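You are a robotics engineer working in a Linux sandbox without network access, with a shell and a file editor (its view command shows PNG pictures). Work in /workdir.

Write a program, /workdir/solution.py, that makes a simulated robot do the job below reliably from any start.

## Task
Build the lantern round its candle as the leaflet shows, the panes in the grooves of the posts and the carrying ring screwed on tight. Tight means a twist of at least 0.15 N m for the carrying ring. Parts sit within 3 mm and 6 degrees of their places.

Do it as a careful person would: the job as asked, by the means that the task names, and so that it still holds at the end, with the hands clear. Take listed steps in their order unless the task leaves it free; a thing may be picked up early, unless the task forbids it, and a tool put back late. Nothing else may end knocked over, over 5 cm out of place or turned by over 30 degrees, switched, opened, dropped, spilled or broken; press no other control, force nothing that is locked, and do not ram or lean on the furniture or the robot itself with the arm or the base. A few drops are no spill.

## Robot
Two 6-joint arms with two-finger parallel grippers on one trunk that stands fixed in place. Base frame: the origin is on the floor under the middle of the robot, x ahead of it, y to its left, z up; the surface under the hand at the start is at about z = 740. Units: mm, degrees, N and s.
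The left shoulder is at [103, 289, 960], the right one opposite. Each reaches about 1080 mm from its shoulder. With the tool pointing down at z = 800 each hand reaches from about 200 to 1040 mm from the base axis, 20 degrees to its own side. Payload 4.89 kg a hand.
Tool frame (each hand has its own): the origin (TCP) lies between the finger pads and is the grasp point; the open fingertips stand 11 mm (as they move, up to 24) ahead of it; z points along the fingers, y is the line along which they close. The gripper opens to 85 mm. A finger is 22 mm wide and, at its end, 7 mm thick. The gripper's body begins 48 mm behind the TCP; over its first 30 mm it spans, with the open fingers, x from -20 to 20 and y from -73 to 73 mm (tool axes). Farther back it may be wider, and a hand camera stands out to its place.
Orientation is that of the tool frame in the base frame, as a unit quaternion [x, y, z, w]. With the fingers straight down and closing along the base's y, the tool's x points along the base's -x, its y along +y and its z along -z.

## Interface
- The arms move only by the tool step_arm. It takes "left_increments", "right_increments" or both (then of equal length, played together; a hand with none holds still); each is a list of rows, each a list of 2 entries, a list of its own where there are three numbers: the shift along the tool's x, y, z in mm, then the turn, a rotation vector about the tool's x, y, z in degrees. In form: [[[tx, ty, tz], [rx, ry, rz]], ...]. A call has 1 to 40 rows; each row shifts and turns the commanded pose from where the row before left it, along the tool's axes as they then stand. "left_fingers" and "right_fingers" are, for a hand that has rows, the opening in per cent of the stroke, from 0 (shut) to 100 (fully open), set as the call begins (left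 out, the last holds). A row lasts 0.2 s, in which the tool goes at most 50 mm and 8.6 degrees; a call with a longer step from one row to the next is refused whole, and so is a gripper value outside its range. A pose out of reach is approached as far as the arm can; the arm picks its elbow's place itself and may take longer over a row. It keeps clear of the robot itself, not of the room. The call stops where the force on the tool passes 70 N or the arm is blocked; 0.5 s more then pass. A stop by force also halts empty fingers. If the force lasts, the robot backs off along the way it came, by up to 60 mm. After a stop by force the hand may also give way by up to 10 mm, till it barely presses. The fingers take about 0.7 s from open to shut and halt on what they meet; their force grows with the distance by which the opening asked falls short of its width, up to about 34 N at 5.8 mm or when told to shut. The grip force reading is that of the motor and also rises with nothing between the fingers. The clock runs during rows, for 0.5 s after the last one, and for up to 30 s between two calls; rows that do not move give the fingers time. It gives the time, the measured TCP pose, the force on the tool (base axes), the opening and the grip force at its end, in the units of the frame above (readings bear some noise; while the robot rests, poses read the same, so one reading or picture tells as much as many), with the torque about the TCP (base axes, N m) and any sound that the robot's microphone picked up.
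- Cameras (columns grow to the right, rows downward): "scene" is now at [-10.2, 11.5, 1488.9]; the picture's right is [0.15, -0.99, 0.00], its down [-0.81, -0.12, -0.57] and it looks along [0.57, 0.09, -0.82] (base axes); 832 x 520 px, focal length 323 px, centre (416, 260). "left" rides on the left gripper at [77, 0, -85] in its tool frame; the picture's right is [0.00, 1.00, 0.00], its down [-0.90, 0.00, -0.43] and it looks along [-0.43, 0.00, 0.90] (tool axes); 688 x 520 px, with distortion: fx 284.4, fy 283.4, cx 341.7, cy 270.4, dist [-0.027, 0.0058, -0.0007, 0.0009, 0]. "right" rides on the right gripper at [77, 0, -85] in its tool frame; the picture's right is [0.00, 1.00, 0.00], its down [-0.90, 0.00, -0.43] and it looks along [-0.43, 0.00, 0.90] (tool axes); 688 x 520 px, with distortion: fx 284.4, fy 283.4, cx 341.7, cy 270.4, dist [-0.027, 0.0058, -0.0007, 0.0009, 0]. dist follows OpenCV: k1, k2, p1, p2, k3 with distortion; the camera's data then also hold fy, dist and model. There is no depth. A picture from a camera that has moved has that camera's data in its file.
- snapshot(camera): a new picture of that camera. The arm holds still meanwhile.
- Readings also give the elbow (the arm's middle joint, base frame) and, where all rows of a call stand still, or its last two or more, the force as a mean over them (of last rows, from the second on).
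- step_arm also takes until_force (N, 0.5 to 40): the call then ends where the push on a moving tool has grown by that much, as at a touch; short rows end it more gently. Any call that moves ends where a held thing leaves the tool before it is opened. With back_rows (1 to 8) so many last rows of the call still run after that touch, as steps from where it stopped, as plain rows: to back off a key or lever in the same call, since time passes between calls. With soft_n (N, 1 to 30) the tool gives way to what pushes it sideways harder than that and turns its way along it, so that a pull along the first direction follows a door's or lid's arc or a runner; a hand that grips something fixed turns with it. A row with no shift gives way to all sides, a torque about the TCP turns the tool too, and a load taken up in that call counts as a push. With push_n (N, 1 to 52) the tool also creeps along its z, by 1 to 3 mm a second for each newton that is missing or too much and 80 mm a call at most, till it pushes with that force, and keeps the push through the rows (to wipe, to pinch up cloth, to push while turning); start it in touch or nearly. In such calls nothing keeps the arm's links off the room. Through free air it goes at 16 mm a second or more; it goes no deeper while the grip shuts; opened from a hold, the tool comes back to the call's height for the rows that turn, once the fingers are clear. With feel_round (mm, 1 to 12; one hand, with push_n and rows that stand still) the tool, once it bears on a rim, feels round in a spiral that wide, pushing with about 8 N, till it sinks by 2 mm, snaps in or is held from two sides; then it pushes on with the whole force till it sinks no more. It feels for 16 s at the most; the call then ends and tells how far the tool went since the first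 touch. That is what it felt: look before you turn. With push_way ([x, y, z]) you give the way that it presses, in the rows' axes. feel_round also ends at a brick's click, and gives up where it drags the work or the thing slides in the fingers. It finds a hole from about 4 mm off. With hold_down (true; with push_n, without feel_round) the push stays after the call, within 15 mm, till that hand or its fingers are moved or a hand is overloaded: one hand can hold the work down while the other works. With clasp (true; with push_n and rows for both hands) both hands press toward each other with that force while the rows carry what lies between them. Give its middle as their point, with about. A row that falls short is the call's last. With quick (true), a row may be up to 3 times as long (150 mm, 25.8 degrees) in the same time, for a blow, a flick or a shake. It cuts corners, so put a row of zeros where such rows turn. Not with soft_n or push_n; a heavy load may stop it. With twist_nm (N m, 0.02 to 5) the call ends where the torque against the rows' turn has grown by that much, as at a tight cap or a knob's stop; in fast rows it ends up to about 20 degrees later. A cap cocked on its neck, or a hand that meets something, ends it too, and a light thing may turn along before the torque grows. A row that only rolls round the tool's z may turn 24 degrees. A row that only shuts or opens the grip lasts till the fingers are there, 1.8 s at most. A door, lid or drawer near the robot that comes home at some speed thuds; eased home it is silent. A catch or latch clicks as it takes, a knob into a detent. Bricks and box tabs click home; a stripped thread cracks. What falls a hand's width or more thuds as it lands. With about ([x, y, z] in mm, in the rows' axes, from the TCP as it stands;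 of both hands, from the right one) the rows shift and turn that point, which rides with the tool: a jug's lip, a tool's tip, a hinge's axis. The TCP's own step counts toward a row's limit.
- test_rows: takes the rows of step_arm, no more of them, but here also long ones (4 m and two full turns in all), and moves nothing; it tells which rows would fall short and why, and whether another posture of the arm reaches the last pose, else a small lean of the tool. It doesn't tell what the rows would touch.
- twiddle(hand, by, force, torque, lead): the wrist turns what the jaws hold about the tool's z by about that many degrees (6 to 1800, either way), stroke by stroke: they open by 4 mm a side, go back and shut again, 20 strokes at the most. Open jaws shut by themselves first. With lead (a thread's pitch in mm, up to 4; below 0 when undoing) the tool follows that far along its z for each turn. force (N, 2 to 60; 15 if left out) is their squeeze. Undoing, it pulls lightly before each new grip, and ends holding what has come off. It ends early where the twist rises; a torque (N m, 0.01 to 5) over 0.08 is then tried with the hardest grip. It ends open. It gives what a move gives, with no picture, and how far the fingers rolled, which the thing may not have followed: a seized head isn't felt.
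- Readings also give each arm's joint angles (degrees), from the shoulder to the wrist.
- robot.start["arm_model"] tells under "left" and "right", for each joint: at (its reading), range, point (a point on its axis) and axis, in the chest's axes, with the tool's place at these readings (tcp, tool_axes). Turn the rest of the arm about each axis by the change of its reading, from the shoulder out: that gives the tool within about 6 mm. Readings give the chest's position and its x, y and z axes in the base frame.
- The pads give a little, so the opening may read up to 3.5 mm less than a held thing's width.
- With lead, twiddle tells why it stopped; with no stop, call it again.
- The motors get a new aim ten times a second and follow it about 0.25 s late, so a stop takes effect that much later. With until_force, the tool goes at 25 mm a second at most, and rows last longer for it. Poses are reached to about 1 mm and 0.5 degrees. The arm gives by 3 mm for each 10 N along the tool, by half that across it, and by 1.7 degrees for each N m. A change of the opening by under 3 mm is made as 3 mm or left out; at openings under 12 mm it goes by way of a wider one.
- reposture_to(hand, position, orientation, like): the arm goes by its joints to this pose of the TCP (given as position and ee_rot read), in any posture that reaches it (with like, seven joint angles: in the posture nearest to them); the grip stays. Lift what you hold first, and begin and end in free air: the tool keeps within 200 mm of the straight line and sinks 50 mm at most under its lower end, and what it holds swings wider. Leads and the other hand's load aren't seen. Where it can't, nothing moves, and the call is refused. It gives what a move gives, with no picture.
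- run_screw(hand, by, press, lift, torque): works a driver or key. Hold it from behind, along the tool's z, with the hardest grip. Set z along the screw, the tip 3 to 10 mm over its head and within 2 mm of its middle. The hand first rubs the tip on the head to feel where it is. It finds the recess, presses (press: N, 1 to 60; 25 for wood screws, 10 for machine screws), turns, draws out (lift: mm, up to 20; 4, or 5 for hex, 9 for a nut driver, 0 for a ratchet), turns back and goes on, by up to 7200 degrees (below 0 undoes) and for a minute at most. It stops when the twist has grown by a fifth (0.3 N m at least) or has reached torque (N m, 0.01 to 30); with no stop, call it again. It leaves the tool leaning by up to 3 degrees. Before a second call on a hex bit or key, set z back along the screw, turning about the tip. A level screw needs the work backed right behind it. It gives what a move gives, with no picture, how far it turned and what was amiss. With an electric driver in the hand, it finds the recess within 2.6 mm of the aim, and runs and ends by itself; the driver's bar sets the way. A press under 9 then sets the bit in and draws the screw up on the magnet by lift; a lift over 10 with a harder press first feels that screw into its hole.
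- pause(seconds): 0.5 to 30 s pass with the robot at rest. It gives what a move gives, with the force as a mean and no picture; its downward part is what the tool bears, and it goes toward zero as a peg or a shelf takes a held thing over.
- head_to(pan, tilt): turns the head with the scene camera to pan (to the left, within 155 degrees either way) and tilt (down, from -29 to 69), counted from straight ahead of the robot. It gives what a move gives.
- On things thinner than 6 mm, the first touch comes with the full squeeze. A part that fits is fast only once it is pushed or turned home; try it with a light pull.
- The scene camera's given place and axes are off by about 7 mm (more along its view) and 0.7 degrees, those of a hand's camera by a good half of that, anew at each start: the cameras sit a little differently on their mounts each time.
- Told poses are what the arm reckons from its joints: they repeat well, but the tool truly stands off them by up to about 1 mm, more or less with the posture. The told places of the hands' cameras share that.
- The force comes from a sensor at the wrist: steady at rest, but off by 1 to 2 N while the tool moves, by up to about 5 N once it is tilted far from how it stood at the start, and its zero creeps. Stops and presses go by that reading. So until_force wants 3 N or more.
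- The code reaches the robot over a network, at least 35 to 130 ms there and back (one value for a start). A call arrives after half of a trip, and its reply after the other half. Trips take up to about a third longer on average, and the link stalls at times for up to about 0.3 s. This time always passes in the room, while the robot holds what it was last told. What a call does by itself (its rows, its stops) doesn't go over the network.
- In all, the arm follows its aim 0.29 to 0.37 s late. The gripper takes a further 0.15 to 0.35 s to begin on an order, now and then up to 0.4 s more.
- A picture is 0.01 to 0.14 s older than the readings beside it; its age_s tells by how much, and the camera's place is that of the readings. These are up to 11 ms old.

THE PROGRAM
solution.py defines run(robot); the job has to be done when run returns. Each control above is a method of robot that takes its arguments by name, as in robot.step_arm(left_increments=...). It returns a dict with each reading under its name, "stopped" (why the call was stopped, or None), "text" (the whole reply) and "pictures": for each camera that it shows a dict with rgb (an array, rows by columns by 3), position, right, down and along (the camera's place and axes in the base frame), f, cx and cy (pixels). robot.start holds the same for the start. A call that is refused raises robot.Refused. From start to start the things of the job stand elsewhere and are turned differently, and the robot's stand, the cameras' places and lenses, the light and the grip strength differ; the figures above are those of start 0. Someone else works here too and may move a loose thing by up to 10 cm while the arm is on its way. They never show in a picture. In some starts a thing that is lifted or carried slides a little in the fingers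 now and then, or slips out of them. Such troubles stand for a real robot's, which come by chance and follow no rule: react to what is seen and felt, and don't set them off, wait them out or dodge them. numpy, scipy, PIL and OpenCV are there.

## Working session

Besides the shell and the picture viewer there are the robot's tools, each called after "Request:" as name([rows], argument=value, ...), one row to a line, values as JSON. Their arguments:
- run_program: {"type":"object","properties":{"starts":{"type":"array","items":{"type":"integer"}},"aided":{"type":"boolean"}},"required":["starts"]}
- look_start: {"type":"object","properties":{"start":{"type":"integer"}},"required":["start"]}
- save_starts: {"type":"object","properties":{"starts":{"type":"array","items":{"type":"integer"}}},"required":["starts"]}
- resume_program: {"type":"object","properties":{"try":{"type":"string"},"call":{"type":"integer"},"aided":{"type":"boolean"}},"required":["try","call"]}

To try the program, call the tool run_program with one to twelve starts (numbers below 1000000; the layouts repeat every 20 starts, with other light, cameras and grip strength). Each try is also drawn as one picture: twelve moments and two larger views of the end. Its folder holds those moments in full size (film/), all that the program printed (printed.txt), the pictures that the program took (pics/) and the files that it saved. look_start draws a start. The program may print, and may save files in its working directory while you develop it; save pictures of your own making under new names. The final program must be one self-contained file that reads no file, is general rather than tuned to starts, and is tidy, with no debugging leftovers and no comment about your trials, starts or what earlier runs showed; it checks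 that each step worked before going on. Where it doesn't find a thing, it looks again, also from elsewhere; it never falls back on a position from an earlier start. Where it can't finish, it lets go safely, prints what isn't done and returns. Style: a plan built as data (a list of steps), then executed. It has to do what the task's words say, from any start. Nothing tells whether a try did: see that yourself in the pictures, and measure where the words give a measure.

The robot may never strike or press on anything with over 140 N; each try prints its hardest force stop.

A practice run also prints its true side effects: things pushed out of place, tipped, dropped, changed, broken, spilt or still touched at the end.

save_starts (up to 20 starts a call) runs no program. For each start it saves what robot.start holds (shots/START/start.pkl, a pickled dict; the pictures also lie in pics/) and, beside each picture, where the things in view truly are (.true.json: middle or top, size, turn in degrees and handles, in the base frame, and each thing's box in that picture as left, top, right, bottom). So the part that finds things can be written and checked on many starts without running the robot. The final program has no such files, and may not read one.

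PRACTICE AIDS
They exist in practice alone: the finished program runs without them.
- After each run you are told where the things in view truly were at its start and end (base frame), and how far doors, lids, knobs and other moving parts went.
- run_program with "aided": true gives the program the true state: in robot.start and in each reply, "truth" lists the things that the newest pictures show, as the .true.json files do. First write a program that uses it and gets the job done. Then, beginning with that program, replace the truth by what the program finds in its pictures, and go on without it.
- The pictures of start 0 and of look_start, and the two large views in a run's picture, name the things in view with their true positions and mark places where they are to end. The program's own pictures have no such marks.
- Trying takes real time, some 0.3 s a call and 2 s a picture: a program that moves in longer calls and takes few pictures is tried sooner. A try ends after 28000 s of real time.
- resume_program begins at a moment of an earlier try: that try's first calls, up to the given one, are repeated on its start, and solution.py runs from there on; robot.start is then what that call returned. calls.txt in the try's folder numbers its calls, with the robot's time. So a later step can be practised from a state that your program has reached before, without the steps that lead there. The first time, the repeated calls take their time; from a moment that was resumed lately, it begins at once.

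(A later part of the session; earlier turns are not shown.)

```bash
cd /workdir; cat src/f_job.py
```

```text
# ---------------------------------------------------------------- the plan

@dataclass(eq=False)
class Step:
    title: str
    shape: Shape
    seat: Shape          # the part that its place is measured from
    place: np.ndarray
    screwed: bool = False


POST_PLACES = {'far right': (50, -50), 'near right': (-50, -50), 'far left': (50, 50), 'near left': (-50, 50)}
PANE_PLACES = {'right': 180, 'far': -90, 'near': 90, 'left': 0}
PLAN = [
    Step('set the candle in the ring of the base', CANDLE, BASE, shift(z=26)),
    *[Step(f'stand the {name} post in its socket', POST, BASE, shift(x, y, 14))
      for name, (x, y) in POST_PLACES.items()],
    *[Step(f'slide the {name} pane down its grooves', PANE, BASE, turn(z=spin) @ shift(0, 50, 26))
      for name, spin in PANE_PLACES.items()],
    Step('set the roof on the posts', ROOF, BASE, shift(z=166.5)),
    Step('put the vent hood over the stud', HOOD, ROOF, shift(z=58)),
    Step('screw the carrying ring on tight', RING, ROOF, shift(z=69), screwed=True),
]
PATIENCE = 12     # troubles borne in one step
HOVER = 40.0      # how far over the rim of its place a part is carried and looked at
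LIFT = 75.0       # how far a part is lifted straight from where it lay
THREAD = 4.0      # how far the ring stands over its place before it is turned
TIGHT = 0.27      # N m
# Where to aim a part, along and across the fingers' faces, try after try.
PROBES = [(0, 0), (0, 1.5), (0, -1.5), (1.5, 0), (-1.5, 0), (1.8, 1.8), (-1.8, -1.8), (1.8, -1.8), (-1.8, 1.8),
          (0, 3), (0, -3), (3.2, 0), (-3.2, 0)]


# ---------------------------------------------------------------- handling parts

@dataclass
class Carry:
    """Which arm takes which part, how, and to what pose."""
    arm: Arm
    part: Thing
    grip: Grip
    goal: np.ndarray = None

    @property
    def kind(self):
        return KINDS[self.part.shape]

    @property
    def opening(self):
        return min(STROKE, self.grip.width + self.kind.gape)

    def gaps(self, tools, lift=0.0):
        """The hand's least clearance at each tool pose: shut, open, drawn back and lifted."""
        ignore = [self.part, self.arm.other]
        gaps = self.arm.room(tools, self.grip.width, ignore=ignore)
        for poses in (tools, tools @ shift(z=-self.kind.reach), shift(z=lift / 2) @ tools, shift(z=lift) @ tools):
            fine = gaps > 0
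            gaps[fine] = np.minimum(gaps[fine], self.arm.room(poses[fine], self.opening, ignore=ignore))
        return gaps


class Hands:
    """Takes parts up, passes them from hand to hand and lowers them."""

    def __init__(self, bench):
        self.bench, self.carry, self.misses = bench, None, []

    @property
    def holding(self):
        return self.carry is not None and self.carry.arm.load is not None

    # ---- choosing how

    def missed(self, arm, tools):
        """For each tool pose, how many tries have failed at or near it since the last good grasp."""
        apart = [inverse(tool) @ tools for other, tool in self.misses if other is arm and len(tools)]
        return sum((np.exp(-length(rotation_vector(way)) / 30 - length(way[:, :3, 3]) / 200) for way in apart),
                   np.zeros(len(tools)))

    def takes(self, part, width=None):
        """The ways to take a part as it lies, each with its cost, the easiest first."""
        if self.holding and self.carry.part is part:
            grip = replace(self.carry.grip, pose=inverse(self.carry.arm.hold))
            return [(0, replace(self.carry, grip=grip))] if width in (None, grip.width) else []
        ways, all_grips = [], KINDS[part.shape].grips
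        for arm, size in itertools.product(self.bench.arms, {width or grip.width for grip in all_grips}):
            choices = [grip for grip in all_grips if grip.width == size and (part.pose @ grip.pose)[2, 2] < 0.3]
            tools = part.pose @ np.reshape([grip.pose for grip in choices], (-1, 4, 4))
            gaps = Carry(arm, part, Grip(UPRIGHT, size, 0)).gaps(tools, LIFT)
            costs = (np.abs(arm.posture(tools)[1]) / 4 + angle(tools[:, :3, 2], -UP)
                     + 8 * np.maximum(0, 10 - gaps) + 200 * (gaps < 2) + length(part.middle - arm.shoulder) / 4
                     + 200 * self.missed(arm, tools))
            ways += [(cost + grip.cost, Carry(arm, part, grip))
                     for cost, grip, gap in zip(costs, choices, gaps) if gap > 0.5]
        return sorted(ways, key=lambda way: way[0])

    def aim(self, carry, goals, depth):
        """The cost of the best of the goals for this grip, and that goal."""
        take, puts = carry.part.pose @ carry.grip.pose, goals @ carry.grip.pose
        gaps, missed = np.full(len(puts), -99.0), self.missed(carry.arm, puts)
        likely = (puts[:, 2, 2] < 0.1) & (missed < 1.5)
        gaps[likely] = carry.gaps(puts[likely], depth + HOVER)
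        costs = (length(rotation_vector(inverse(take) @ puts)) / 3 + length(puts[:, :3, 3] - take[:3, 3]) / 4
                 + np.abs(carry.arm.posture(puts)[1]) / 6 + 50 * (1 - np.abs(puts[:, 1, 1]))
                 + 8 * np.maximum(0, 10 - gaps) + np.where(gaps > 2, 0, np.inf) + 200 * missed)
        return costs.min(), goals[costs.argmin()]

    def choose(self, part, goals, depth, width=None):
        """The easiest way to take a part to one of the goals, or None."""
        best, least = None, np.inf
        for cost, carry in self.takes(part, width)[:120]:
            if cost < least:
                extra, goal = self.aim(carry, goals, depth)
                if cost + extra < least:
                    best, least = replace(carry, goal=goal), cost + extra
        return best

    # ---- taking

    def sight(self, part, pictures):
        """Measures a part anew; it has to be about where it was."""
        bench, before, holder = self.bench, part.middle, part.support
        holder_seen = holder in bench.holders.values() and bench.locate(holder, pictures)
        if not bench.locate(part, pictures):
            lost = holder if holder in bench.holders.values() and not holder_seen else part
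            lost.found = False
            raise Trouble(f'the {lost.name} is not where it was seen')
        if length(part.middle - before) > 12:
            raise Trouble(f'the {part.name} has moved')

    def approach(self, carry):
        """Looks at the part from above and from near, then stands before it with open fingers."""
        bench, arm, part, back = self.bench, carry.arm, carry.part, shift(z=-carry.kind.reach)
        near = part.pose @ carry.grip.pose @ back
        height = max(45, bench.level + 230 - near[2, 3])
        hovers = np.array([shift(z=height * share) @ near @ shift(0, aside, -extra)
                           for share, extra in ((1, 0), (0.6, 40), (0.3, 50), (0, 50), (0, 0))
                           for aside in (25, -25, 0)])
        sees = angle((hovers @ CAMERA)[:, :3, 2], part.middle - (hovers @ CAMERA)[:, :3, 3]) < 36
        room = np.minimum(arm.room(hovers, carry.opening, ignore=[arm.other]), 15)
        arm.travel(hovers[(room + 8 * sees).argmax()], carry.opening)
        above = bench.picture(arm)
        self.sight(part, [above])
        bench.review([above], part, part.support, bench.base, bench.leaflet)
        arm.travel(part.pose @ carry.grip.pose @ back, until_force=10)
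        self.sight(part, [above, bench.picture(arm)])
        arm.settle(part.pose @ carry.grip.pose @ back, np.array([0, 0, 15.0]))

    def sound(self, carry):
        """Feels for the table beside a flat part, then stands so that the shut fingers will just clear it."""
        arm, part, level = carry.arm, carry.part, self.bench.level
        if arm.feel(shift(z=-12) @ arm.aim, 3, 1.2):
            error = bottom(arm.pose @ hand_boxes(arm.opening)) - level
            part.pose = shift(z=np.clip(error, -4, 4)) @ part.pose
            arm.line(shift(z=level + error + 1.5 - bottom(arm.aim @ hand_boxes(carry.grip.width))) @ arm.aim)

    def grasp(self, carry):
        arm, part, grip = carry.arm, carry.part, carry.grip
        try:
            self.approach(carry)
            before, tool = arm.aim, part.pose @ grip.pose
            blocked = arm.feel(before @ shift(z=carry.kind.reach), 6) and length((arm.pose - tool)[:3, 3]) > 4
            if not blocked and abs(bottom(tool @ hand_boxes(grip.width)) - self.bench.level) < 6:
                self.sound(carry)
            seen = inverse(arm.pose) @ part.pose @ grip.pose
            if not blocked:
                arm.grip(0)
            if blocked or abs(arm.opening - grip.width + 0.5) > 2.5:
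                arm.grip(carry.opening)
                arm.line(before)
                raise Trouble(f'the fingers do not shut on the {part.name}')
        except Trouble:
            self.misses.append((arm, part.pose @ grip.pose))
            raise
        arm.hold = shift(seen[0, 3], 0, seen[2, 3]) @ turn(y=rotation_vector(seen)[1]) @ inverse(grip.pose)
        arm.load, arm.held_width, self.misses = part, arm.opening, []

    def take(self, carry):
        arm, part, held = carry.arm, carry.part, self.holding
        self.carry = carry
        if not held:
            self.grasp(carry)
            way = part.pose[:3, 2] * np.sign(part.pose[2, 2]) if part.support else UP
            part.support = None
            arm.line(shift(*LIFT * way) @ arm.aim, 8.0)

    def let_go(self, carry):
        arm = carry.arm
        arm.load = None
        arm.grip(carry.opening)
        arm.line(arm.aim @ shift(z=-carry.kind.reach), 12.0)

    # ---- lowering

    def measure_load(self, arm, pictures, gripped, landmarks=()):
        """Sees how the part sits in the fingers. Small changes from how it was gripped count less."""
        bench, part, play = self.bench, arm.load, KINDS[arm.load.shape].play
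        others = bench.known(part)
        pose, marks = measure(pictures, part, others, play, arm.pose)
        for guess in Search(pictures, part.shape, others, bench.table).in_hand(arm.pose, gripped)[:3]:
            slid = polish(pictures, replace(part, pose=guess), others, np.multiply(play, (1, 1, 1, 1, 2, 1)), arm.pose)
            pose, marks = slid if slid[1].merit > 1.12 * marks.merit else (pose, marks)
        part.pose = pose
        freedoms = [Freedom(part, play, arm.pose), *[Freedom(picture, (0.8, 0.1)) for picture in pictures]]
        fit(pictures, [*landmarks, part], freedoms, bench.known(), 2.0)
        was = arm.pose @ gripped
        was = shift(z=part.middle[2] - moved(was, part.shape.middle[None])[0, 2]) @ was
        before, now = moved(np.array([was, part.pose]), part.shape.points)
        change = length((now - before)[now[:, 2] < now[:, 2].min() + 5, :2]).max()
        part.pose = swept(was, part.pose, [change ** 2 / (change ** 2 + 1.8 ** 2)])[0]
        arm.hold = inverse(arm.pose) @ part.pose

    def bring(self, carry, pose):
        """Carries the held part to a pose on the way to its goal."""
        try:
            carry.arm.travel(pose @ inverse(carry.arm.hold))
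        except Trouble:
            self.misses += [(carry.arm, carry.goal @ carry.grip.pose)] * self.holding
            raise

    def lower(self, carry, probe, depth, proud):
        """Lowers the held part till it bears on something. If it stays too proud of its goal it is lifted again.

        Tells whether it went in.
        """
        arm, kind = carry.arm, carry.kind
        home = carry.goal @ inverse(arm.hold)
        across = unit(home[:3, 1] * (1, 1, 0))
        home = shift(*probe[0] * np.cross(UP, across) + probe[1] * across) @ home
        arm.line(shift(z=depth + HOVER) @ home, 12.0)
        if not arm.feel(shift(z=depth + 8) @ home, 4, 4.0):
            arm.settle(shift(z=depth + 4) @ home, moved(arm.hold, carry.part.foot[None])[0])
            if not arm.feel(shift(z=-4 - min(depth, kind.mouth)) @ arm.aim, 3, 1.2):
                arm.feel(shift(z=home[2, 3] - SAG - arm.aim[2, 3]) @ arm.aim, kind.push, np.clip(depth / 6, 1, 5))
        if arm.pose[2, 3] - home[2, 3] < proud:
            return True
        arm.line(shift(z=max(10, home[2, 3] + depth + HOVER - arm.aim[2, 3])) @ arm.aim, 8.0)
        return False

    def rests(self, part, goals):
        """Where a part can be set down, the handiest first: poses, how it rests there, and the straight way in.

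        A part that has to lie is laid so that it can next be stood up or taken to the goals.
        """
        for home in self.bench.homes(part):
            yield home.pose[None], home, 18
        spots, loose = (self.bench.free_spots(part)[:, None] @ spun(30)).reshape(-1, 4, 4), Thing(part.name, part.shape)
        for rest in KINDS[part.shape].rests if part.shape is not PANE else ():
            places = spots @ rest
            if rest[2, 2] < 0.9 and goals is not None:
                yield places[[bool(self.choose(replace(part, pose=place), goals, 8)) for place in places]], loose, 8
            yield places, loose, 8
            goals = places

    def lay(self, part, goals=None):
        """Sets a part down where there is room round it, in the handiest way that can be managed."""
        for places, home, depth in self.rests(part, goals):
            carry = len(places) and self.choose(part, (places[:, None] @ part.shape.alike).reshape(-1, 4, 4), depth)
            if carry and self.put_down(carry, home, depth):
                return
        if self.holding:
            raise Stuck(f'the {part.name} cannot be set down')
        self.slide(part)

    def put_down(self, carry, home, depth):
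        """Takes a part to its goal on the table or in a holder; tells whether it went down."""
        bench, arm, part, holder = self.bench, carry.arm, carry.part, home.support
        arm.other.park()
        self.take(carry)
        gripped, slot = arm.hold, inverse(holder.pose) @ carry.goal if holder else None
        for probe in PROBES[:5]:
            self.bring(carry, shift(z=depth + HOVER) @ carry.goal)
            pictures = [bench.picture(arm)]
            if holder and bench.in_view(holder, pictures) > 0.2:
                self.sight(holder, pictures)
                carry.goal = holder.pose @ slot
            self.measure_load(arm, pictures, gripped)
            if self.lower(carry, probe, depth, 6 if holder else 15):
                self.let_go(carry)
                part.pose, part.support, part.slack = carry.goal, holder, home.slack
                self.sight(part, [bench.picture(arm)])
                return True
        return False

    def give_up(self):
        """Lowers the held part where it is till it bears on something, and lets it go."""
        carry = self.carry
        carry.arm.feel(shift(z=self.bench.level - bottom(carry.part.boxes) - 5) @ carry.arm.aim, 4, 4.0)
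        self.let_go(carry)

    # ---- freeing and passing on

    def pressing(self, part, track):
        """The ways to lead a part along a track under the shut fingertips: cost, arm and tool poses."""
        for arm, spin, lean in itertools.product(self.bench.arms, spun(30), (0, -25, 25, -45, 45)):
            tool = (shift(*part.middle[:2], self.bench.level + 4) @ spin @ DOWN @ turn(y=lean)
                    @ shift(11 * np.sign(lean), 0, -fingertip(0)))
            path = np.array([shift(z=65) @ tool, *track @ tool])
            if arm.room(path, 0, ignore=[part, arm.other]).min() > 4:
                yield abs(lean) + abs(arm.posture(tool)[1]) / 4 + 60 * self.missed(arm, tool[None])[0], arm, path

    def slide(self, part):
        """Frees a low part that no grip can reach: presses the fingertips on it and slides it into the open."""
        bench = self.bench
        low = bottom(part.boxes) < bench.level + 5 and top(part.boxes) < bench.level + 60
        for track in bench.tracks(part) if low and part.shape is not PANE else ():
            if len(self.takes(replace(part, pose=track[-1] @ part.pose))) > 12:
                if ways := list(self.pressing(part, track)):
                    break
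        else:
            raise Stuck(f'the {part.name} cannot be taken as it lies')
        _, arm, path = min(ways, key=lambda way: way[0])
        self.misses.append((arm, path[1]))
        arm.travel(path[0], 0)
        if arm.feel(shift(z=-6) @ path[1], 3):
            arm.play(shift(z=arm.aim[2, 3] - path[1, 2, 3]) @ path[1:], push_n=9, push_way=list(-path[1, 2, :3]))
            part.pose, arm.aim = shift(*(arm.pose - path[1])[:2, 3]) @ part.pose, arm.pose
        arm.line(shift(z=50) @ arm.aim)
        self.sight(part, [bench.look(arm, part, 280)])

    def hand_over(self, part, goals, depth):
        """Takes a part as it lies and passes it to the other hand, in a grip that suits the goals."""
        bench = self.bench
        for _, giver in self.takes(part)[:12]:
            meeting = self.meeting(giver, goals, depth)
            if meeting:
                break
        else:
            return False
        pose, taker = meeting
        self.take(giver)
        giver.arm.travel(pose @ inverse(giver.arm.hold))
        self.measure_load(giver.arm, [bench.picture(giver.arm)], giver.arm.hold)
        part.slack = TUMBLED
        self.grasp(taker)
        self.let_go(giver)
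        self.carry = taker
        return True

    def meeting(self, giver, goals, depth):
        """A pose of the part in the air where the other hand can take it, and that hand's carry; or None."""
        bench, part, count = self.bench, giver.part, 1500
        poses = nudge(np.c_[RANDOM.uniform((380, -250, 300), (680, 250, 420), (count, 3)) + bench.level * UP,
                            Rotation.random(count, 0).as_rotvec(degrees=True)]) @ shift(*-part.shape.middle)
        tools = poses @ giver.grip.pose
        poses = poses[(tools[:, 2, 2] < 0.3) & (giver.gaps(tools) > 30)]
        ways = []
        for grip in [grip for grip in giver.kind.grips if grip.cost == giver.kind.grips[0].cost]:
            taker = Carry(giver.arm.other, part, grip)
            if clearance(grip.pose @ hand_boxes(taker.opening), giver.grip.pose @ hand_boxes(giver.opening)) < 12:
                continue
            cost, taker.goal = self.aim(taker, goals, depth)
            tools = poses @ grip.pose
            costs = (angle(tools[:, :3, 2], -UP) + np.abs(taker.arm.posture(tools)[1]) / 3
                     + length(rotation_vector(inverse(part.pose) @ poses)) / 2 + cost)
            fine = np.isfinite(costs) & (tools[:, 2, 2] < 0.3) & (taker.gaps(tools) > 30)
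            ways += [(cost, pose, taker) for cost, pose in zip(costs[fine], poses[fine])]
        for _, pose, taker in sorted(ways, key=lambda way: way[0])[:100]:
            gives, takes = (np.array([pose @ carry.grip.pose @ shift(z=-back) for back in (0, carry.kind.reach + 45)])
                            for carry in (giver, taker))
            if clearance(taker.arm.body(takes, taker.opening), giver.arm.body(gives, giver.opening)).min() > 12:
                return pose, taker
        return None


# ---------------------------------------------------------------- the job

class Job:
    def __init__(self, robot):
        self.bench = Bench(robot)
        self.hands = Hands(self.bench)
        self.placed, self.lookout = {}, None

    def seat(self, step):
        return next(thing for thing in self.bench.things if thing.shape is step.seat)

    def places(self, step):
        """Every pose in which a part fills the step's place."""
        return self.seat(step).pose @ step.place @ (spun(2) if step.screwed else step.shape.alike)

    def hover(self, carry):
        """Where a part is looked at before it goes in: over its place, and off it where it would hide the lantern."""
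        across = (carry.goal @ carry.grip.pose)[:3, 1]
        aside = across * (across @ (carry.goal - self.bench.base.pose)[:3, 3])
        hovers = np.array([shift(*share * aside + UP * (carry.kind.depth + HOVER)) for share in (0.6, 0.3, 0)])
        room = carry.arm.room(hovers @ carry.goal @ carry.grip.pose, carry.grip.width,
                              ignore=[carry.part, carry.arm.other])
        return hovers[np.minimum(room, 12).argmax()] @ carry.goal

    def watch(self, carry):
        """Sets the free hand where its camera sees the lantern and the part coming in, or else aside."""
        bench, worker, watcher, kind = self.bench, carry.arm, carry.arm.other, carry.kind
        put, take = carry.goal @ carry.grip.pose, carry.part.pose @ carry.grip.pose
        over = self.hover(carry) @ carry.grip.pose
        way = [over, shift(z=kind.depth + HOVER) @ put, put, put @ shift(z=-kind.reach)]
        if not worker.load:
            way += [take, take @ shift(z=-kind.reach), *swept(shift(z=60) @ take, over, [0.3, 0.6, 0.8])]
        keep_off = grown(worker.body(np.array(way), carry.opening), 10)
        if (watcher.aim is self.lookout and watcher.room(watcher.aim[None], keep_off=keep_off)[0] > 22
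                and edge_on(watcher.aim, over) < 0.15):
            return
        points = np.vstack([moved(bench.base.pose, rectangle(100, 100, z)) for z in (26, 170)]
                           + [carry.goal[:3, 3] + circle(12, kind.depth + HOVER, 8)])
        subject = [carry.part, *self.placed.values(), bench.base]
        worker.park()
        try:
            view = bench.viewpoint(watcher, points, 290, -65 * watcher.side, 45, subject, keep_off, over)
            watcher.travel(view, STROKE)
            self.lookout = watcher.aim
        except Trouble:
            watcher.park()

    def look_at_lantern(self, arm, seat):
        """Pictures from the working and the watching hand. Notes it if the lantern has clearly shifted."""
        bench, base, others = self.bench, self.bench.base, self.bench.known(seat)
        pictures = [bench.picture(each) for each in (arm, arm.other) if each is arm or each.aim is self.lookout]
        stays = agreement(pictures, seat, others)
        if stays.worst < 0.8 and bench.in_view(seat, pictures) > 0.15:
            pose, marks = measure(pictures, seat, others, STANDING, shift(*seat.middle))
            if max(marks.worst, stays.worst) < 0.45:
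                base.found = False
                raise Trouble('the lantern is not where it was seen')
            way = length(moved(pose, seat.shape.points) - moved(seat.pose, seat.shape.points)).max()
            if marks.merit > 1.2 * stays.merit and way > 1.8:
                bench.move(base, pose @ inverse(seat.pose) @ base.pose)
        return pictures

    def fetch(self, step, part):
        """Gets the part into a grip that can set it in, changing its lie or the hand if need be."""
        hands, depth = self.hands, KINDS[step.shape].depth
        goals = shift(z=THREAD) @ self.places(step)[::8] if step.screwed else self.places(step)
        for _ in range(5):
            carry = hands.choose(part, goals, depth, 7 if step.screwed else None)
            if carry:
                break
            if step.shape not in (PANE, POST, HOOD) or not hands.hand_over(part, goals, depth):
                hands.lay(part, goals)
        else:
            raise Trouble(f'no grip on the {part.name} suits its place')
        if step.screwed:
            carry.goal = goals[np.abs(carry.arm.posture(goals @ carry.grip.pose)[1] + 130).argmin()]
        self.watch(carry)
        hands.take(carry)
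        self.watch(carry)
        return carry

    def straighten(self, arm):
        """Pinches the top of each post both ways, which frees one that is wedged aslant in its socket."""
        arm.other.park()
        for spin, corner in itertools.product((0, 90), CORNERS):
            tools = self.bench.base.pose @ shift(*corner, 194) @ turn(z=spin) @ spun(180) @ DOWN
            tool = tools[np.abs(arm.posture(tools)[1]).argmin()]
            arm.travel(tool @ shift(z=-30), 44)
            if not arm.feel(tool, 5):
                arm.grip(0)
                arm.grip(44)
            arm.line(tool @ shift(z=-30))

    def set_in(self, step, carry):
        arm, seat, depth = carry.arm, self.seat(step), carry.kind.depth
        place, gripped = inverse(seat.pose) @ carry.goal, arm.hold
        for tries, probe in enumerate(PROBES[:3] + PROBES):
            if tries == 3 and step.shape in (PANE, ROOF):
                self.straighten(arm.other)
                self.watch(carry)
            self.hands.bring(carry, self.hover(carry))
            self.hands.measure_load(arm, self.look_at_lantern(arm, seat), gripped, [seat])
            carry.goal = seat.pose @ place
            if self.hands.lower(carry, probe, depth, np.clip(0.6 * depth, 2.4, 4)):
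                return
        self.hands.lay(carry.part)
        raise Stuck(f'the {carry.part.name} does not go in')

    def screw(self, carry, seat):
        """Turns the ring down its thread by half turns, then tightens it. Tells whether it is tight."""
        arm, ring = carry.arm, carry.part

        def roll(degrees, pace, sink=0.0, **guard):
            shares = np.linspace(0, 1, int(abs(degrees) / pace) + 2)[1:]
            return arm.follow(np.array([arm.aim @ shift(z=sink * f) @ turn(z=degrees * f) for f in shares]), **guard)

        arm.load, ring.support, ring.slack = None, seat, TUMBLED
        seated = roll(150 - arm.posture(arm.aim)[1], 12, 1.0, twist_nm=0.08)
        for _ in range(14):
            arm.grip(48)
            roll(-180 if arm.posture(arm.aim)[1] > 0 else 0, 22)
            loose = arm.reading('moment')[2]
            arm.grip(0)
            if seated or abs(arm.opening - carry.grip.width) > 3:
                break
            seated = roll(180, 10, twist_nm=0.08)
        twists = [0, 0, 0]
        while seated and len(twists) < 28 and twists[-1] < TIGHT and np.mean(twists[-4:]) < 0.8 * TIGHT:
            roll(3, 1.6, rest=2)
            twists.append(arm.reading('moment')[2] - loose)
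        ring.pose, ring.support = arm.pose @ arm.hold, seat if seated else None
        return twists[-1] >= TIGHT or np.mean(twists[-4:]) >= 0.8 * TIGHT

    def seated(self, step, part):
        """The part as it would sit in the step's place."""
        return replace(part, pose=least_turned(self.places(step), part.pose), support=self.seat(step), slack=SEATED)

    def check(self, step, part, pictures):
        """Whether the part sits in its place: it shows there, and not much better anywhere near."""
        trial, others = self.seated(step, part), self.bench.known(part)
        there = measure(pictures, trial, others, reach=2.5)[1]
        near = measure(pictures, trial, others, TUMBLED, shift(*trial.middle))[1]
        if there.colours > 0.45 and there.outline > 0.3 and there.merit > 0.65 * near.merit:
            part.pose, part.support, part.slack = trial.pose, trial.support, trial.slack
            return True
        return False

    def do(self, step):
        self.find_lost(step)
        hands, seat = self.hands, self.seat(step)
        spare = [thing for thing in self.bench.things
                 if thing.shape is step.shape and thing not in self.placed.values()]
        part = hands.carry.part if hands.holding else min(
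            spare, key=lambda thing: (thing.support not in (None, seat), length(thing.middle - seat.middle)))
        if part.support is not seat:
            carry = self.fetch(step, part)
            self.set_in(step, carry)
        elif step.screwed:
            carry = hands.choose(part, part.pose[None], 0, 7)
            if carry is None:
                raise Stuck(f'the {part.name} cannot be reached')
            hands.grasp(carry)
        else:
            self.placed[step] = part
            return
        try:
            tight = not step.screwed or self.screw(carry, seat)
        finally:
            hands.let_go(carry)
        if not self.check(step, part, self.look_at_lantern(carry.arm, seat)):
            part.found = part.support is seat
            raise Trouble(f'the {part.name} is not seen in its place')
        if not tight:
            raise Trouble(f'the {part.name} is not tight')
        self.placed[step] = part

    def find_lost(self, step):
        """Finds whatever has been dropped or moved. A part may turn up in its place."""
        bench = self.bench
        for thing in bench.things:
            if not thing.found and thing is not bench.leaflet:
                hints = [self.seated(step, thing)] if thing.shape is step.shape else []
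                bench.wary = True
                try:
                    bench.hunt(thing, hints)
                finally:
                    bench.wary = False
                if hints and step.screwed and length(thing.middle - hints[0].middle) < THREAD + 2:
                    thing.support = self.seat(step)

    def persist(self, action, *arguments):
        """Tries an action till it works or the patience is used up; tells whether it worked."""
        patience = PATIENCE
        while patience > 0:
            try:
                action(*arguments)
                return True
            except Trouble as trouble:
                print(f'Trouble: {trouble}')
                patience -= trouble.weight
                for arm in self.bench.arms:
                    arm.rise()
        return False

    def stand_down(self):
        """Sets down what is still held and takes the hands out of the way."""
        if self.hands.holding:
            self.persist(self.hands.lay, self.hands.carry.part)
        if self.hands.holding:
            self.persist(self.hands.give_up)
        for arm in self.bench.arms:
            arm.aim = arm.pose
            self.persist(arm.park)


def run(robot):
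    job = Job(robot)
    if job.persist(job.bench.survey):
        for step in PLAN:
            if not job.persist(job.do, step):
                break
    job.stand_down()
    undone = [step.title for step in PLAN if step not in job.placed]
    print('Not done: ' + '; '.join(undone) if undone else 'The lantern is built.')
```

```bash
cd /workdir; cat src/a_geometry.py src/b_models.py
```

```text
"""Builds the lantern: candle, posts, panes, roof, vent hood and carrying ring.

Every part is a small solid model. It is found by its colour, measured by fitting the
model's edges to the hand cameras' pictures, and set in place by touch.
Units: mm, degrees, N. Poses are 4 x 4 matrices in the robot's base frame.
"""
import itertools
from contextlib import suppress
from dataclasses import dataclass, field, replace
from functools import cached_property

import cv2
import numpy as np
from scipy.spatial import ConvexHull
from scipy.spatial.transform import Rotation

RANDOM = np.random.default_rng(0)
UP = np.array([0.0, 0.0, 1.0])


class Trouble(Exception):
    """A move or a check failed; the step is looked at afresh and tried again."""
    weight = 1


class Stuck(Trouble):
    """A trouble that trying again will hardly cure."""
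    weight = 4


# ---------------------------------------------------------------- poses

def shift(x=0.0, y=0.0, z=0.0):
    pose = np.eye(4)
    pose[:3, 3] = x, y, z
    return pose


def turn(x=0.0, y=0.0, z=0.0):
    """The pose of a rotation vector."""
    pose = np.eye(4)
    pose[:3, :3] = cv2.Rodrigues(np.radians([x, y, z]))[0]
    return pose


def nudge(six):
    """The pose of a shift and a rotation vector, or a stack of them."""
    flat = np.reshape(six, (-1, 6))
    poses = np.tile(np.eye(4), (len(flat), 1, 1))
    poses[:, :3, 3] = flat[:, :3]
    poses[:, :3, :3] = Rotation.from_rotvec(flat[:, 3:], degrees=True).as_matrix()
    return poses.reshape(*np.shape(six)[:-1], 4, 4)


def rotation_vector(pose):
    return Rotation.from_matrix(pose[..., :3, :3]).as_rotvec(degrees=True)


def inverse(pose):
    return np.linalg.inv(pose)


def moved(pose, points):
    """Points carried by a pose, or by each of a stack of poses."""
    return points @ np.swapaxes(pose[..., :3, :3], -1, -2) + pose[..., None, :3, 3]


def length(vector):
    return np.linalg.norm(vector, axis=-1)


def unit(vector):
    return vector / np.maximum(length(vector)[..., None], 1e-9)


def angle(a, b):
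    return np.degrees(np.arccos(np.clip((unit(a) * unit(b)).sum(-1), -1, 1)))


def heading(vector):
    return np.degrees(np.arctan2(vector[1], vector[0]))


def spun(step):
    return np.array([turn(z=spin) for spin in range(0, 360, step)])


def least_turned(poses, like):
    return poses[length(rotation_vector(inverse(poses) @ like)).argmin()]


UPRIGHT, DOWN = np.eye(4), turn(y=180)


# ---------------------------------------------------------------- boxes, for keeping clear

def box(x, y, z):
    """A box from its three ranges: a pose whose axes are scaled to its half sizes."""
    ranges = np.array([x, y, z], float)
    return shift(*ranges.mean(1)) @ np.diag([*np.ptp(ranges, axis=1) / 2, 1])


def centred(x, y, z):
    """A box of width x and y round the z axis, over the range z."""
    return box((-x / 2, x / 2), (-y / 2, y / 2), z)


def octagon(width, z):
    """Four boxes that wrap a round piece."""
    return [turn(z=spin) @ centred(width, 0.41 * width, z) for spin in (0, 45, 90, 135)]


def corners(cuboid):
    return moved(cuboid, np.array(list(itertools.product((-1.0, 1.0), repeat=3))))


def bottom(boxes):
    return corners(np.array(boxes))[..., 2].min()


def top(boxes):
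    return corners(np.array(boxes))[..., 2].max()


def grown(boxes, margin):
    boxes = np.array(boxes, float)
    boxes[..., :3, :3] *= 1 + margin / np.linalg.norm(boxes[..., :3, :3], axis=-2, keepdims=True)
    return boxes


def beam(start, end, side, across, thick=None):
    """A box from start to end that is thick along side; each may be a stack."""
    start, end, side = np.broadcast_arrays(start, end, side)
    pose = np.zeros((*start.shape[:-1], 4, 4))
    axes = (side * (thick or across) / 2, np.cross(unit(end - start), side) * across / 2,
            (end - start) / 2, (start + end) / 2)
    pose[..., :3, :], pose[..., 3, 3] = np.stack(axes, -1), 1
    return pose


def separations(movers, fixed, far=40.0):
    """The gap, up to far, between each moving box and each fixed one; below 0 where they meet."""
    a, b = np.reshape(movers, (-1, 4, 4)), np.reshape(fixed, (-1, 4, 4))
    spans = np.abs(a[:, None, :3, :3]).sum(-1) + np.abs(b[None, :, :3, :3]).sum(-1)
    apart = a[:, None, :3, 3] - b[None, :, :3, 3]
    i, j = np.nonzero((np.abs(apart) - spans).max(-1) < far)
    edges = np.concatenate([a[i, :3, :3], b[j, :3, :3]], 2)
    faces = unit(edges.transpose(0, 2, 1))
    crossed = np.cross(faces[:, :3, None], faces[:, None, 3:]).reshape(-1, 9, 3)
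    crossed = np.where(length(crossed)[..., None] > 1e-3, unit(crossed), faces[:, :1])
    axes = np.concatenate([faces, crossed], 1)
    gaps = np.full((len(a), len(b)), float(far))
    gaps[i, j] = (np.abs(axes @ apart[i, j, :, None])[..., 0] - np.abs(axes @ edges).sum(-1)).max(1)
    return np.minimum(gaps, far).reshape(*np.shape(movers)[:-2], len(b))


def clearance(movers, fixed, far=40.0):
    """For each set of boxes in movers its least gap to the fixed ones."""
    return separations(movers, fixed, far).min((-2, -1))


def behind(boxes, eye, points):
    """Which points lie behind or inside one of the boxes, seen from eye."""
    hidden = np.zeros(len(points), bool)
    for back in inverse(np.reshape(boxes, (-1, 4, 4))):
        start = moved(back, eye[None])
        step = moved(back, points) - start + 1e-9
        one, other = (-1 - start) / step, (1 - start) / step
        enters, leaves = np.minimum(one, other).max(1), np.maximum(one, other).min(1)
        hidden |= np.maximum(enters, 0) < np.minimum(leaves, 1)
    return hidden


# ---------------------------------------------------------------- shapes, for seeing

GREEN, IRON, BRASS, WOOD, WAX, PAPER, HOLE, GLASS = range(8)


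class Solid:
    """A convex piece of one colour."""

    def __init__(self, colour, points):
        self.colour, self.points = colour, np.asarray(points, float)
        self.hull = ConvexHull(self.points)
        self.planes = np.unique(self.hull.equations.round(5), axis=0)

    def holds(self, points):
        return (points @ self.planes[:, :3].T + self.planes[:, 3] < 0).all(-1)

    def hides(self, eye, points):
        """Which points lie behind or inside this piece, seen from eye."""
        near = self.planes[:, :3] @ eye + self.planes[:, 3] + 0.2
        far = points @ self.planes[:, :3].T + self.planes[:, 3] + 0.2
        cut = near / np.where(near == far, 1e-9, near - far)
        enters = np.where(near > 0, np.where(far > 0, 2, cut), 0).max(1)
        leaves = np.where((near <= 0) & (far > 0), cut, 1).min(1)
        return enters < leaves

    def edges(self):
        """The two ends and the two face normals of each edge."""
        normals = self.hull.equations[:, :3]
        for i, neighbours in enumerate(self.hull.neighbors):
            for k, j in enumerate(neighbours):
                if j > i and normals[i] @ normals[j] < 0.9999:
                    yield *self.points[np.delete(self.hull.simplices[i], k)], normals[i], normals[j]

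    def skin(self, per_mm2):
        """Points strewn over the surface, and their normals."""
        triangles = self.points[self.hull.simplices]
        areas = length(np.cross(triangles[:, 1] - triangles[:, 0], triangles[:, 2] - triangles[:, 0]))
        which = RANDOM.choice(len(areas), int(self.hull.area * per_mm2) + 1, p=areas / areas.sum())
        mix = RANDOM.dirichlet([1, 1, 1], len(which))
        return (mix[:, None] @ triangles[which])[:, 0], self.hull.equations[which, :3]


def circle(radius, z, sides=36):
    a = np.radians(np.arange(sides) * 360 / sides)
    return np.c_[radius * np.cos(a), radius * np.sin(a), np.full(sides, z)]


def rectangle(x, y, z):
    return np.array([[x, y, 2 * z], [-x, y, 2 * z], [-x, -y, 2 * z], [x, -y, 2 * z]]) / 2


def block(colour, cuboid):
    return Solid(colour, corners(cuboid))


def lathed(colour, *profile):
    """A round piece from (radius, height) pairs."""
    return Solid(colour, np.vstack([circle(radius, z) for radius, z in profile]))


def hoop(colour, radius, section, pose=np.eye(4), pieces=24):
    """A ring round the pose's z axis; section lists (outward, upward) points of its wall."""
    wall = np.array([(radius + out, 0, up) for out, up in section], float)
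    cuts = [moved(pose @ turn(z=k * 360 / pieces), wall) for k in range(pieces + 1)]
    return [Solid(colour, np.vstack(pair)) for pair in itertools.pairwise(cuts)]


class Shape:
    """Solids, boxes that wrap them, the turns that leave it alike, and the outlines of holes in its top."""

    def __init__(self, solids, boxes, alike=(UPRIGHT,), holes=(), pitch=2.0):
        self.solids, self.boxes, self.alike = solids, np.array(boxes), np.array(alike)
        self.points = np.vstack([solid.points for solid in solids])
        self.middle = (self.points.min(0) + self.points.max(0)) / 2
        self.radius = length(self.points - self.middle).max()
        solids = [solid for solid in solids if solid.colour != GLASS]
        lines = [(*edge, solid.colour) for solid in solids for edge in solid.edges()]
        lines += [(a, b, UP, UP, HOLE) for hole in holes for a, b in zip(hole, np.roll(hole, 1, 0))]
        samples = []
        for a, b, one, other, colour in lines:
            count = max(1, round(length(b - a) / pitch))
            samples += [(a + (b - a) * (k + 0.5) / count, unit(b - a), one, other, [colour] * 3)
                        for k in range(count)]
        at, along, one, other, colour = np.array(samples).transpose(1, 0, 2)
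        flush = self.holds(at + 0.3 * unit(one - other)) \
            | self.holds(at - 0.3 * unit(one - other))
        real = (colour[:, 0] == HOLE) | self.holds(at + 0.3 * (one + other)) | ~flush
        self.edge = at[real], along[real], one[real], other[real], colour[real, 0].astype(int)
        density = 900 / sum(solid.hull.area for solid in solids)
        skins = [(*solid.skin(density), solid.colour) for solid in solids]
        at, normal = (np.vstack([skin[k] for skin in skins]) for k in (0, 1))
        colour = np.concatenate([[skin[2]] * len(skin[0]) for skin in skins])
        bare = RANDOM.permutation(np.flatnonzero(~self.holds(at + 0.3 * normal)))
        self.skin = at[bare], normal[bare], colour[bare]

    def holds(self, points):
        return np.any([solid.holds(points) for solid in self.solids if solid.colour != GLASS], 0)


# ---------------------------------------------------------------- the lantern kit

CORNERS = list(itertools.product((-50, 50), repeat=2))
POST_ENDS = (UPRIGHT, shift(z=164) @ DOWN)
PANE_ENDS = (UPRIGHT, shift(z=139) @ DOWN)
HOOD_SIDES = (UPRIGHT, shift(z=11) @ DOWN)

BASE = Shape(
    [block(IRON, centred(132, 132, (2.5, 26))),
     *hoop(BRASS, 26.1, itertools.product((0, 4.3), (26, 33.4)))],
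    [centred(132, 132, (0, 26)), *octagon(60, (26, 34))], spun(90),
    [rectangle(9, 9, 26) + (x, y, 0) for x, y in CORNERS])

CANDLE = Shape(
    [lathed(WAX, (25, 1), (25, 67.5), (23.6, 70.2)), lathed(BRASS, (1, 70.2), (3.8, 76), (1, 88))],
    [*octagon(50, (0, 70)), centred(6, 6, (70, 89))], spun(30))

POST = Shape(
    [block(IRON, centred(16, 16, (12, 152))), block(IRON, centred(8, 8, (0, 164)))],
    [centred(16, 16, (12, 152)), centred(8, 8, (0, 164))], [end @ spin for end in POST_ENDS for spin in spun(90)])

PANE = Shape(
    [block(BRASS, shift(x) @ centred(7.5, 4, (0, 139))) for x in (-41.25, 41.25)]
    + [block(BRASS, centred(75, 4, z)) for z in ((0, 4.3), (134.7, 139))]
    + [block(BRASS, centred(2.8, 3.5, (4.3, 134.7))), block(BRASS, centred(75, 3.5, (68.1, 70.9))),
       block(GLASS, centred(76, 1, (4, 135)))],
    [centred(90, 4, (0, 139))], [end @ spin for end in PANE_ENDS for spin in spun(180)])

ROOF = Shape(
    [block(IRON, centred(132, 132, (0, 15))),
     Solid(IRON, np.vstack([rectangle(118.6, 118.6, 15), rectangle(118.6, 118.6, 17), rectangle(37, 37, 38)])),
     lathed(IRON, (17, 38), (17, 58)), lathed(BRASS, (3, 58), (3, 76))],
    [centred(132, 132, (0, 16)), centred(110, 110, (16, 23)), centred(84, 84, (23, 31)),
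     centred(54, 54, (31, 38)), centred(34, 34, (38, 58)), centred(6, 6, (58, 77))], spun(90))

HOOD = Shape(
    [lathed(BRASS, (26, 0), (26, 8), (3.7, 11))],
    octagon(52, (0, 10)), spun(30), [circle(3.7, 11, 12)])

EYE = shift(z=29) @ turn(x=90)
RING = Shape(
    [lathed(BRASS, (11.7, 0), (11.7, 9.3)), *hoop(BRASS, 15.8, circle(3.5, 0, 12)[:, :2], EYE)],
    [centred(22, 22, (0, 10)), centred(37, 7, (10, 47))], spun(180), pitch=3.0)

POST_HOLDER = Shape([block(WOOD, centred(190, 60, (0, 28)))], [centred(190, 60, (0, 28))], spun(180))
PANE_HOLDER = Shape([block(WOOD, centred(120, 180, (0, 24)))], [centred(120, 180, (0, 24))], spun(180))

SLOTS = {POST: [shift(x, 0, 16) for x in (-72, -24, 24, 72)], PANE: [shift(0, y, 8) for y in (-66, -22, 22, 66)]}

SHEET = shift(-96) @ turn(y=27)
LEAFLET = Shape(
    [block(PAPER, SHEET @ centred(3, 420, (0, 297)))],
    [SHEET @ centred(10, 424, (0, 300)), box((0, 100), (-212, 212), (0, 200))], pitch=6.0)


@dataclass(eq=False)
class Grip:
    """The tool's pose in a part's frame, the part's width there, and how awkward that is."""
    pose: np.ndarray
    width: float
    cost: float


def grips(width, spins, height, leans=(0,), backs=(0,), aside=0, ends=(UPRIGHT,), cost=0):
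    """Grips on a spot at that height: the tool leans from the part's axis, stands back from the spot and aside."""
    return [Grip(end @ shift(z=height) @ turn(z=spin) @ DOWN @ turn(y=sign * lean) @ shift(-sign * aside, 0, -back),
                 width, cost + 2 * lean + 12 * back)
            for end, spin, lean, back in itertools.product(ends, spins, leans, backs)
            for sign in ((1, -1) if lean else (1,))]


def resting(shape, *turns):
    """The shape's poses on a level top when it is turned in these ways."""
    return [shift(z=-moved(pose, shape.points)[:, 2].min()) @ pose for pose in turns]


@dataclass
class Kind:
    """How one sort of part lies, is held and goes home."""
    rests: list     # its poses on a level top, the handiest first
    grips: list
    gape: float     # how much wider than the part the fingers open
    reach: float    # the straight way onto the grip
    depth: float    # the straight way into its place
    mouth: float    # how much of that way it may catch on a rim
    push: float
    play: tuple     # how far it may sit off in the fingers: along and round the tool's x, y and z


ALL_ROUND, FOUR_WAYS, TWO_WAYS = range(0, 360, 15), range(0, 360, 90), (0, 180)
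PANE_EDGES = ([end @ shift(x) for end in PANE_ENDS for x in (0, -22, 22)]
              + [shift(z=z) @ turn(y=side) @ shift(z=-94) for side in (-90, 90) for z in (25, 69.5, 114)])
KINDS = {
    CANDLE: Kind([UPRIGHT, *resting(CANDLE, turn(y=-90))],
                 grips(50, ALL_ROUND, 56) + grips(50, ALL_ROUND, 48, (20, 45, 65, 90), (4, 12)),
                 gape=20, reach=65, depth=7.5, mouth=5, push=5, play=(1.5, 0.8, 4, 0.5, 2, 0.1)),
    POST: Kind(resting(POST, turn(y=-90)),
               grips(16, FOUR_WAYS, 129, ends=POST_ENDS)
               + grips(16, FOUR_WAYS, 135, (20, 45, 65), (0, 8, 14, 18, 20, 22), 5, POST_ENDS)
               + [grip for height in (82, 101, 120, 140)
                  for grip in grips(16, FOUR_WAYS, height, (90,), (0, 8, 14, 17, 19), 0, POST_ENDS)],
               gape=14, reach=75, depth=12, mouth=6, push=5, play=(1.5, 0.8, 4, 0.2, 1.5, 0.03)),
    PANE: Kind(resting(PANE, turn(x=90)),
               grips(4, TWO_WAYS, 130, ends=PANE_ENDS)
               + grips(4, TWO_WAYS, 130, (0, 25, 50), (0, 9, 17), ends=PANE_EDGES, cost=80),
               gape=13, reach=50, depth=152, mouth=19, push=6, play=(2, 0.8, 3, 0.3, 1.5, 0.2)),
    ROOF: Kind([UPRIGHT], grips(34, ALL_ROUND, 64) + grips(34, ALL_ROUND, 51, (15, 30), (13, 17), -4),
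               gape=18, reach=55, depth=12, mouth=6, push=8, play=(1.5, 0.8, 3, 0.5, 2, 3)),
    HOOD: Kind(list(HOOD_SIDES),
               grips(52, ALL_ROUND, 5, backs=(17,), ends=HOOD_SIDES)
               + grips(52, ALL_ROUND, 5, (15, 30), (17.5, 19), -6, HOOD_SIDES),
               gape=18, reach=40, depth=18, mouth=10, push=5, play=(1.5, 0.8, 2, 1, 2, 0.1)),
    RING: Kind(resting(RING, UPRIGHT, turn(y=-102.6) @ turn(z=90)),
               grips(7, TWO_WAYS, 39)
               + [grip for leans, aside in (((57, 67, 78), 6.3), ((90, 103), 0), ((120, 138), -6.3))
                  for grip in grips(38, (90, 270), 29, leans, (17.5, 18.5, 19.5), aside)],
               gape=16, reach=50, depth=4, mouth=3, push=3, play=(1.5, 0.8, 2, 0.3, 3, 0.2)),
}
```

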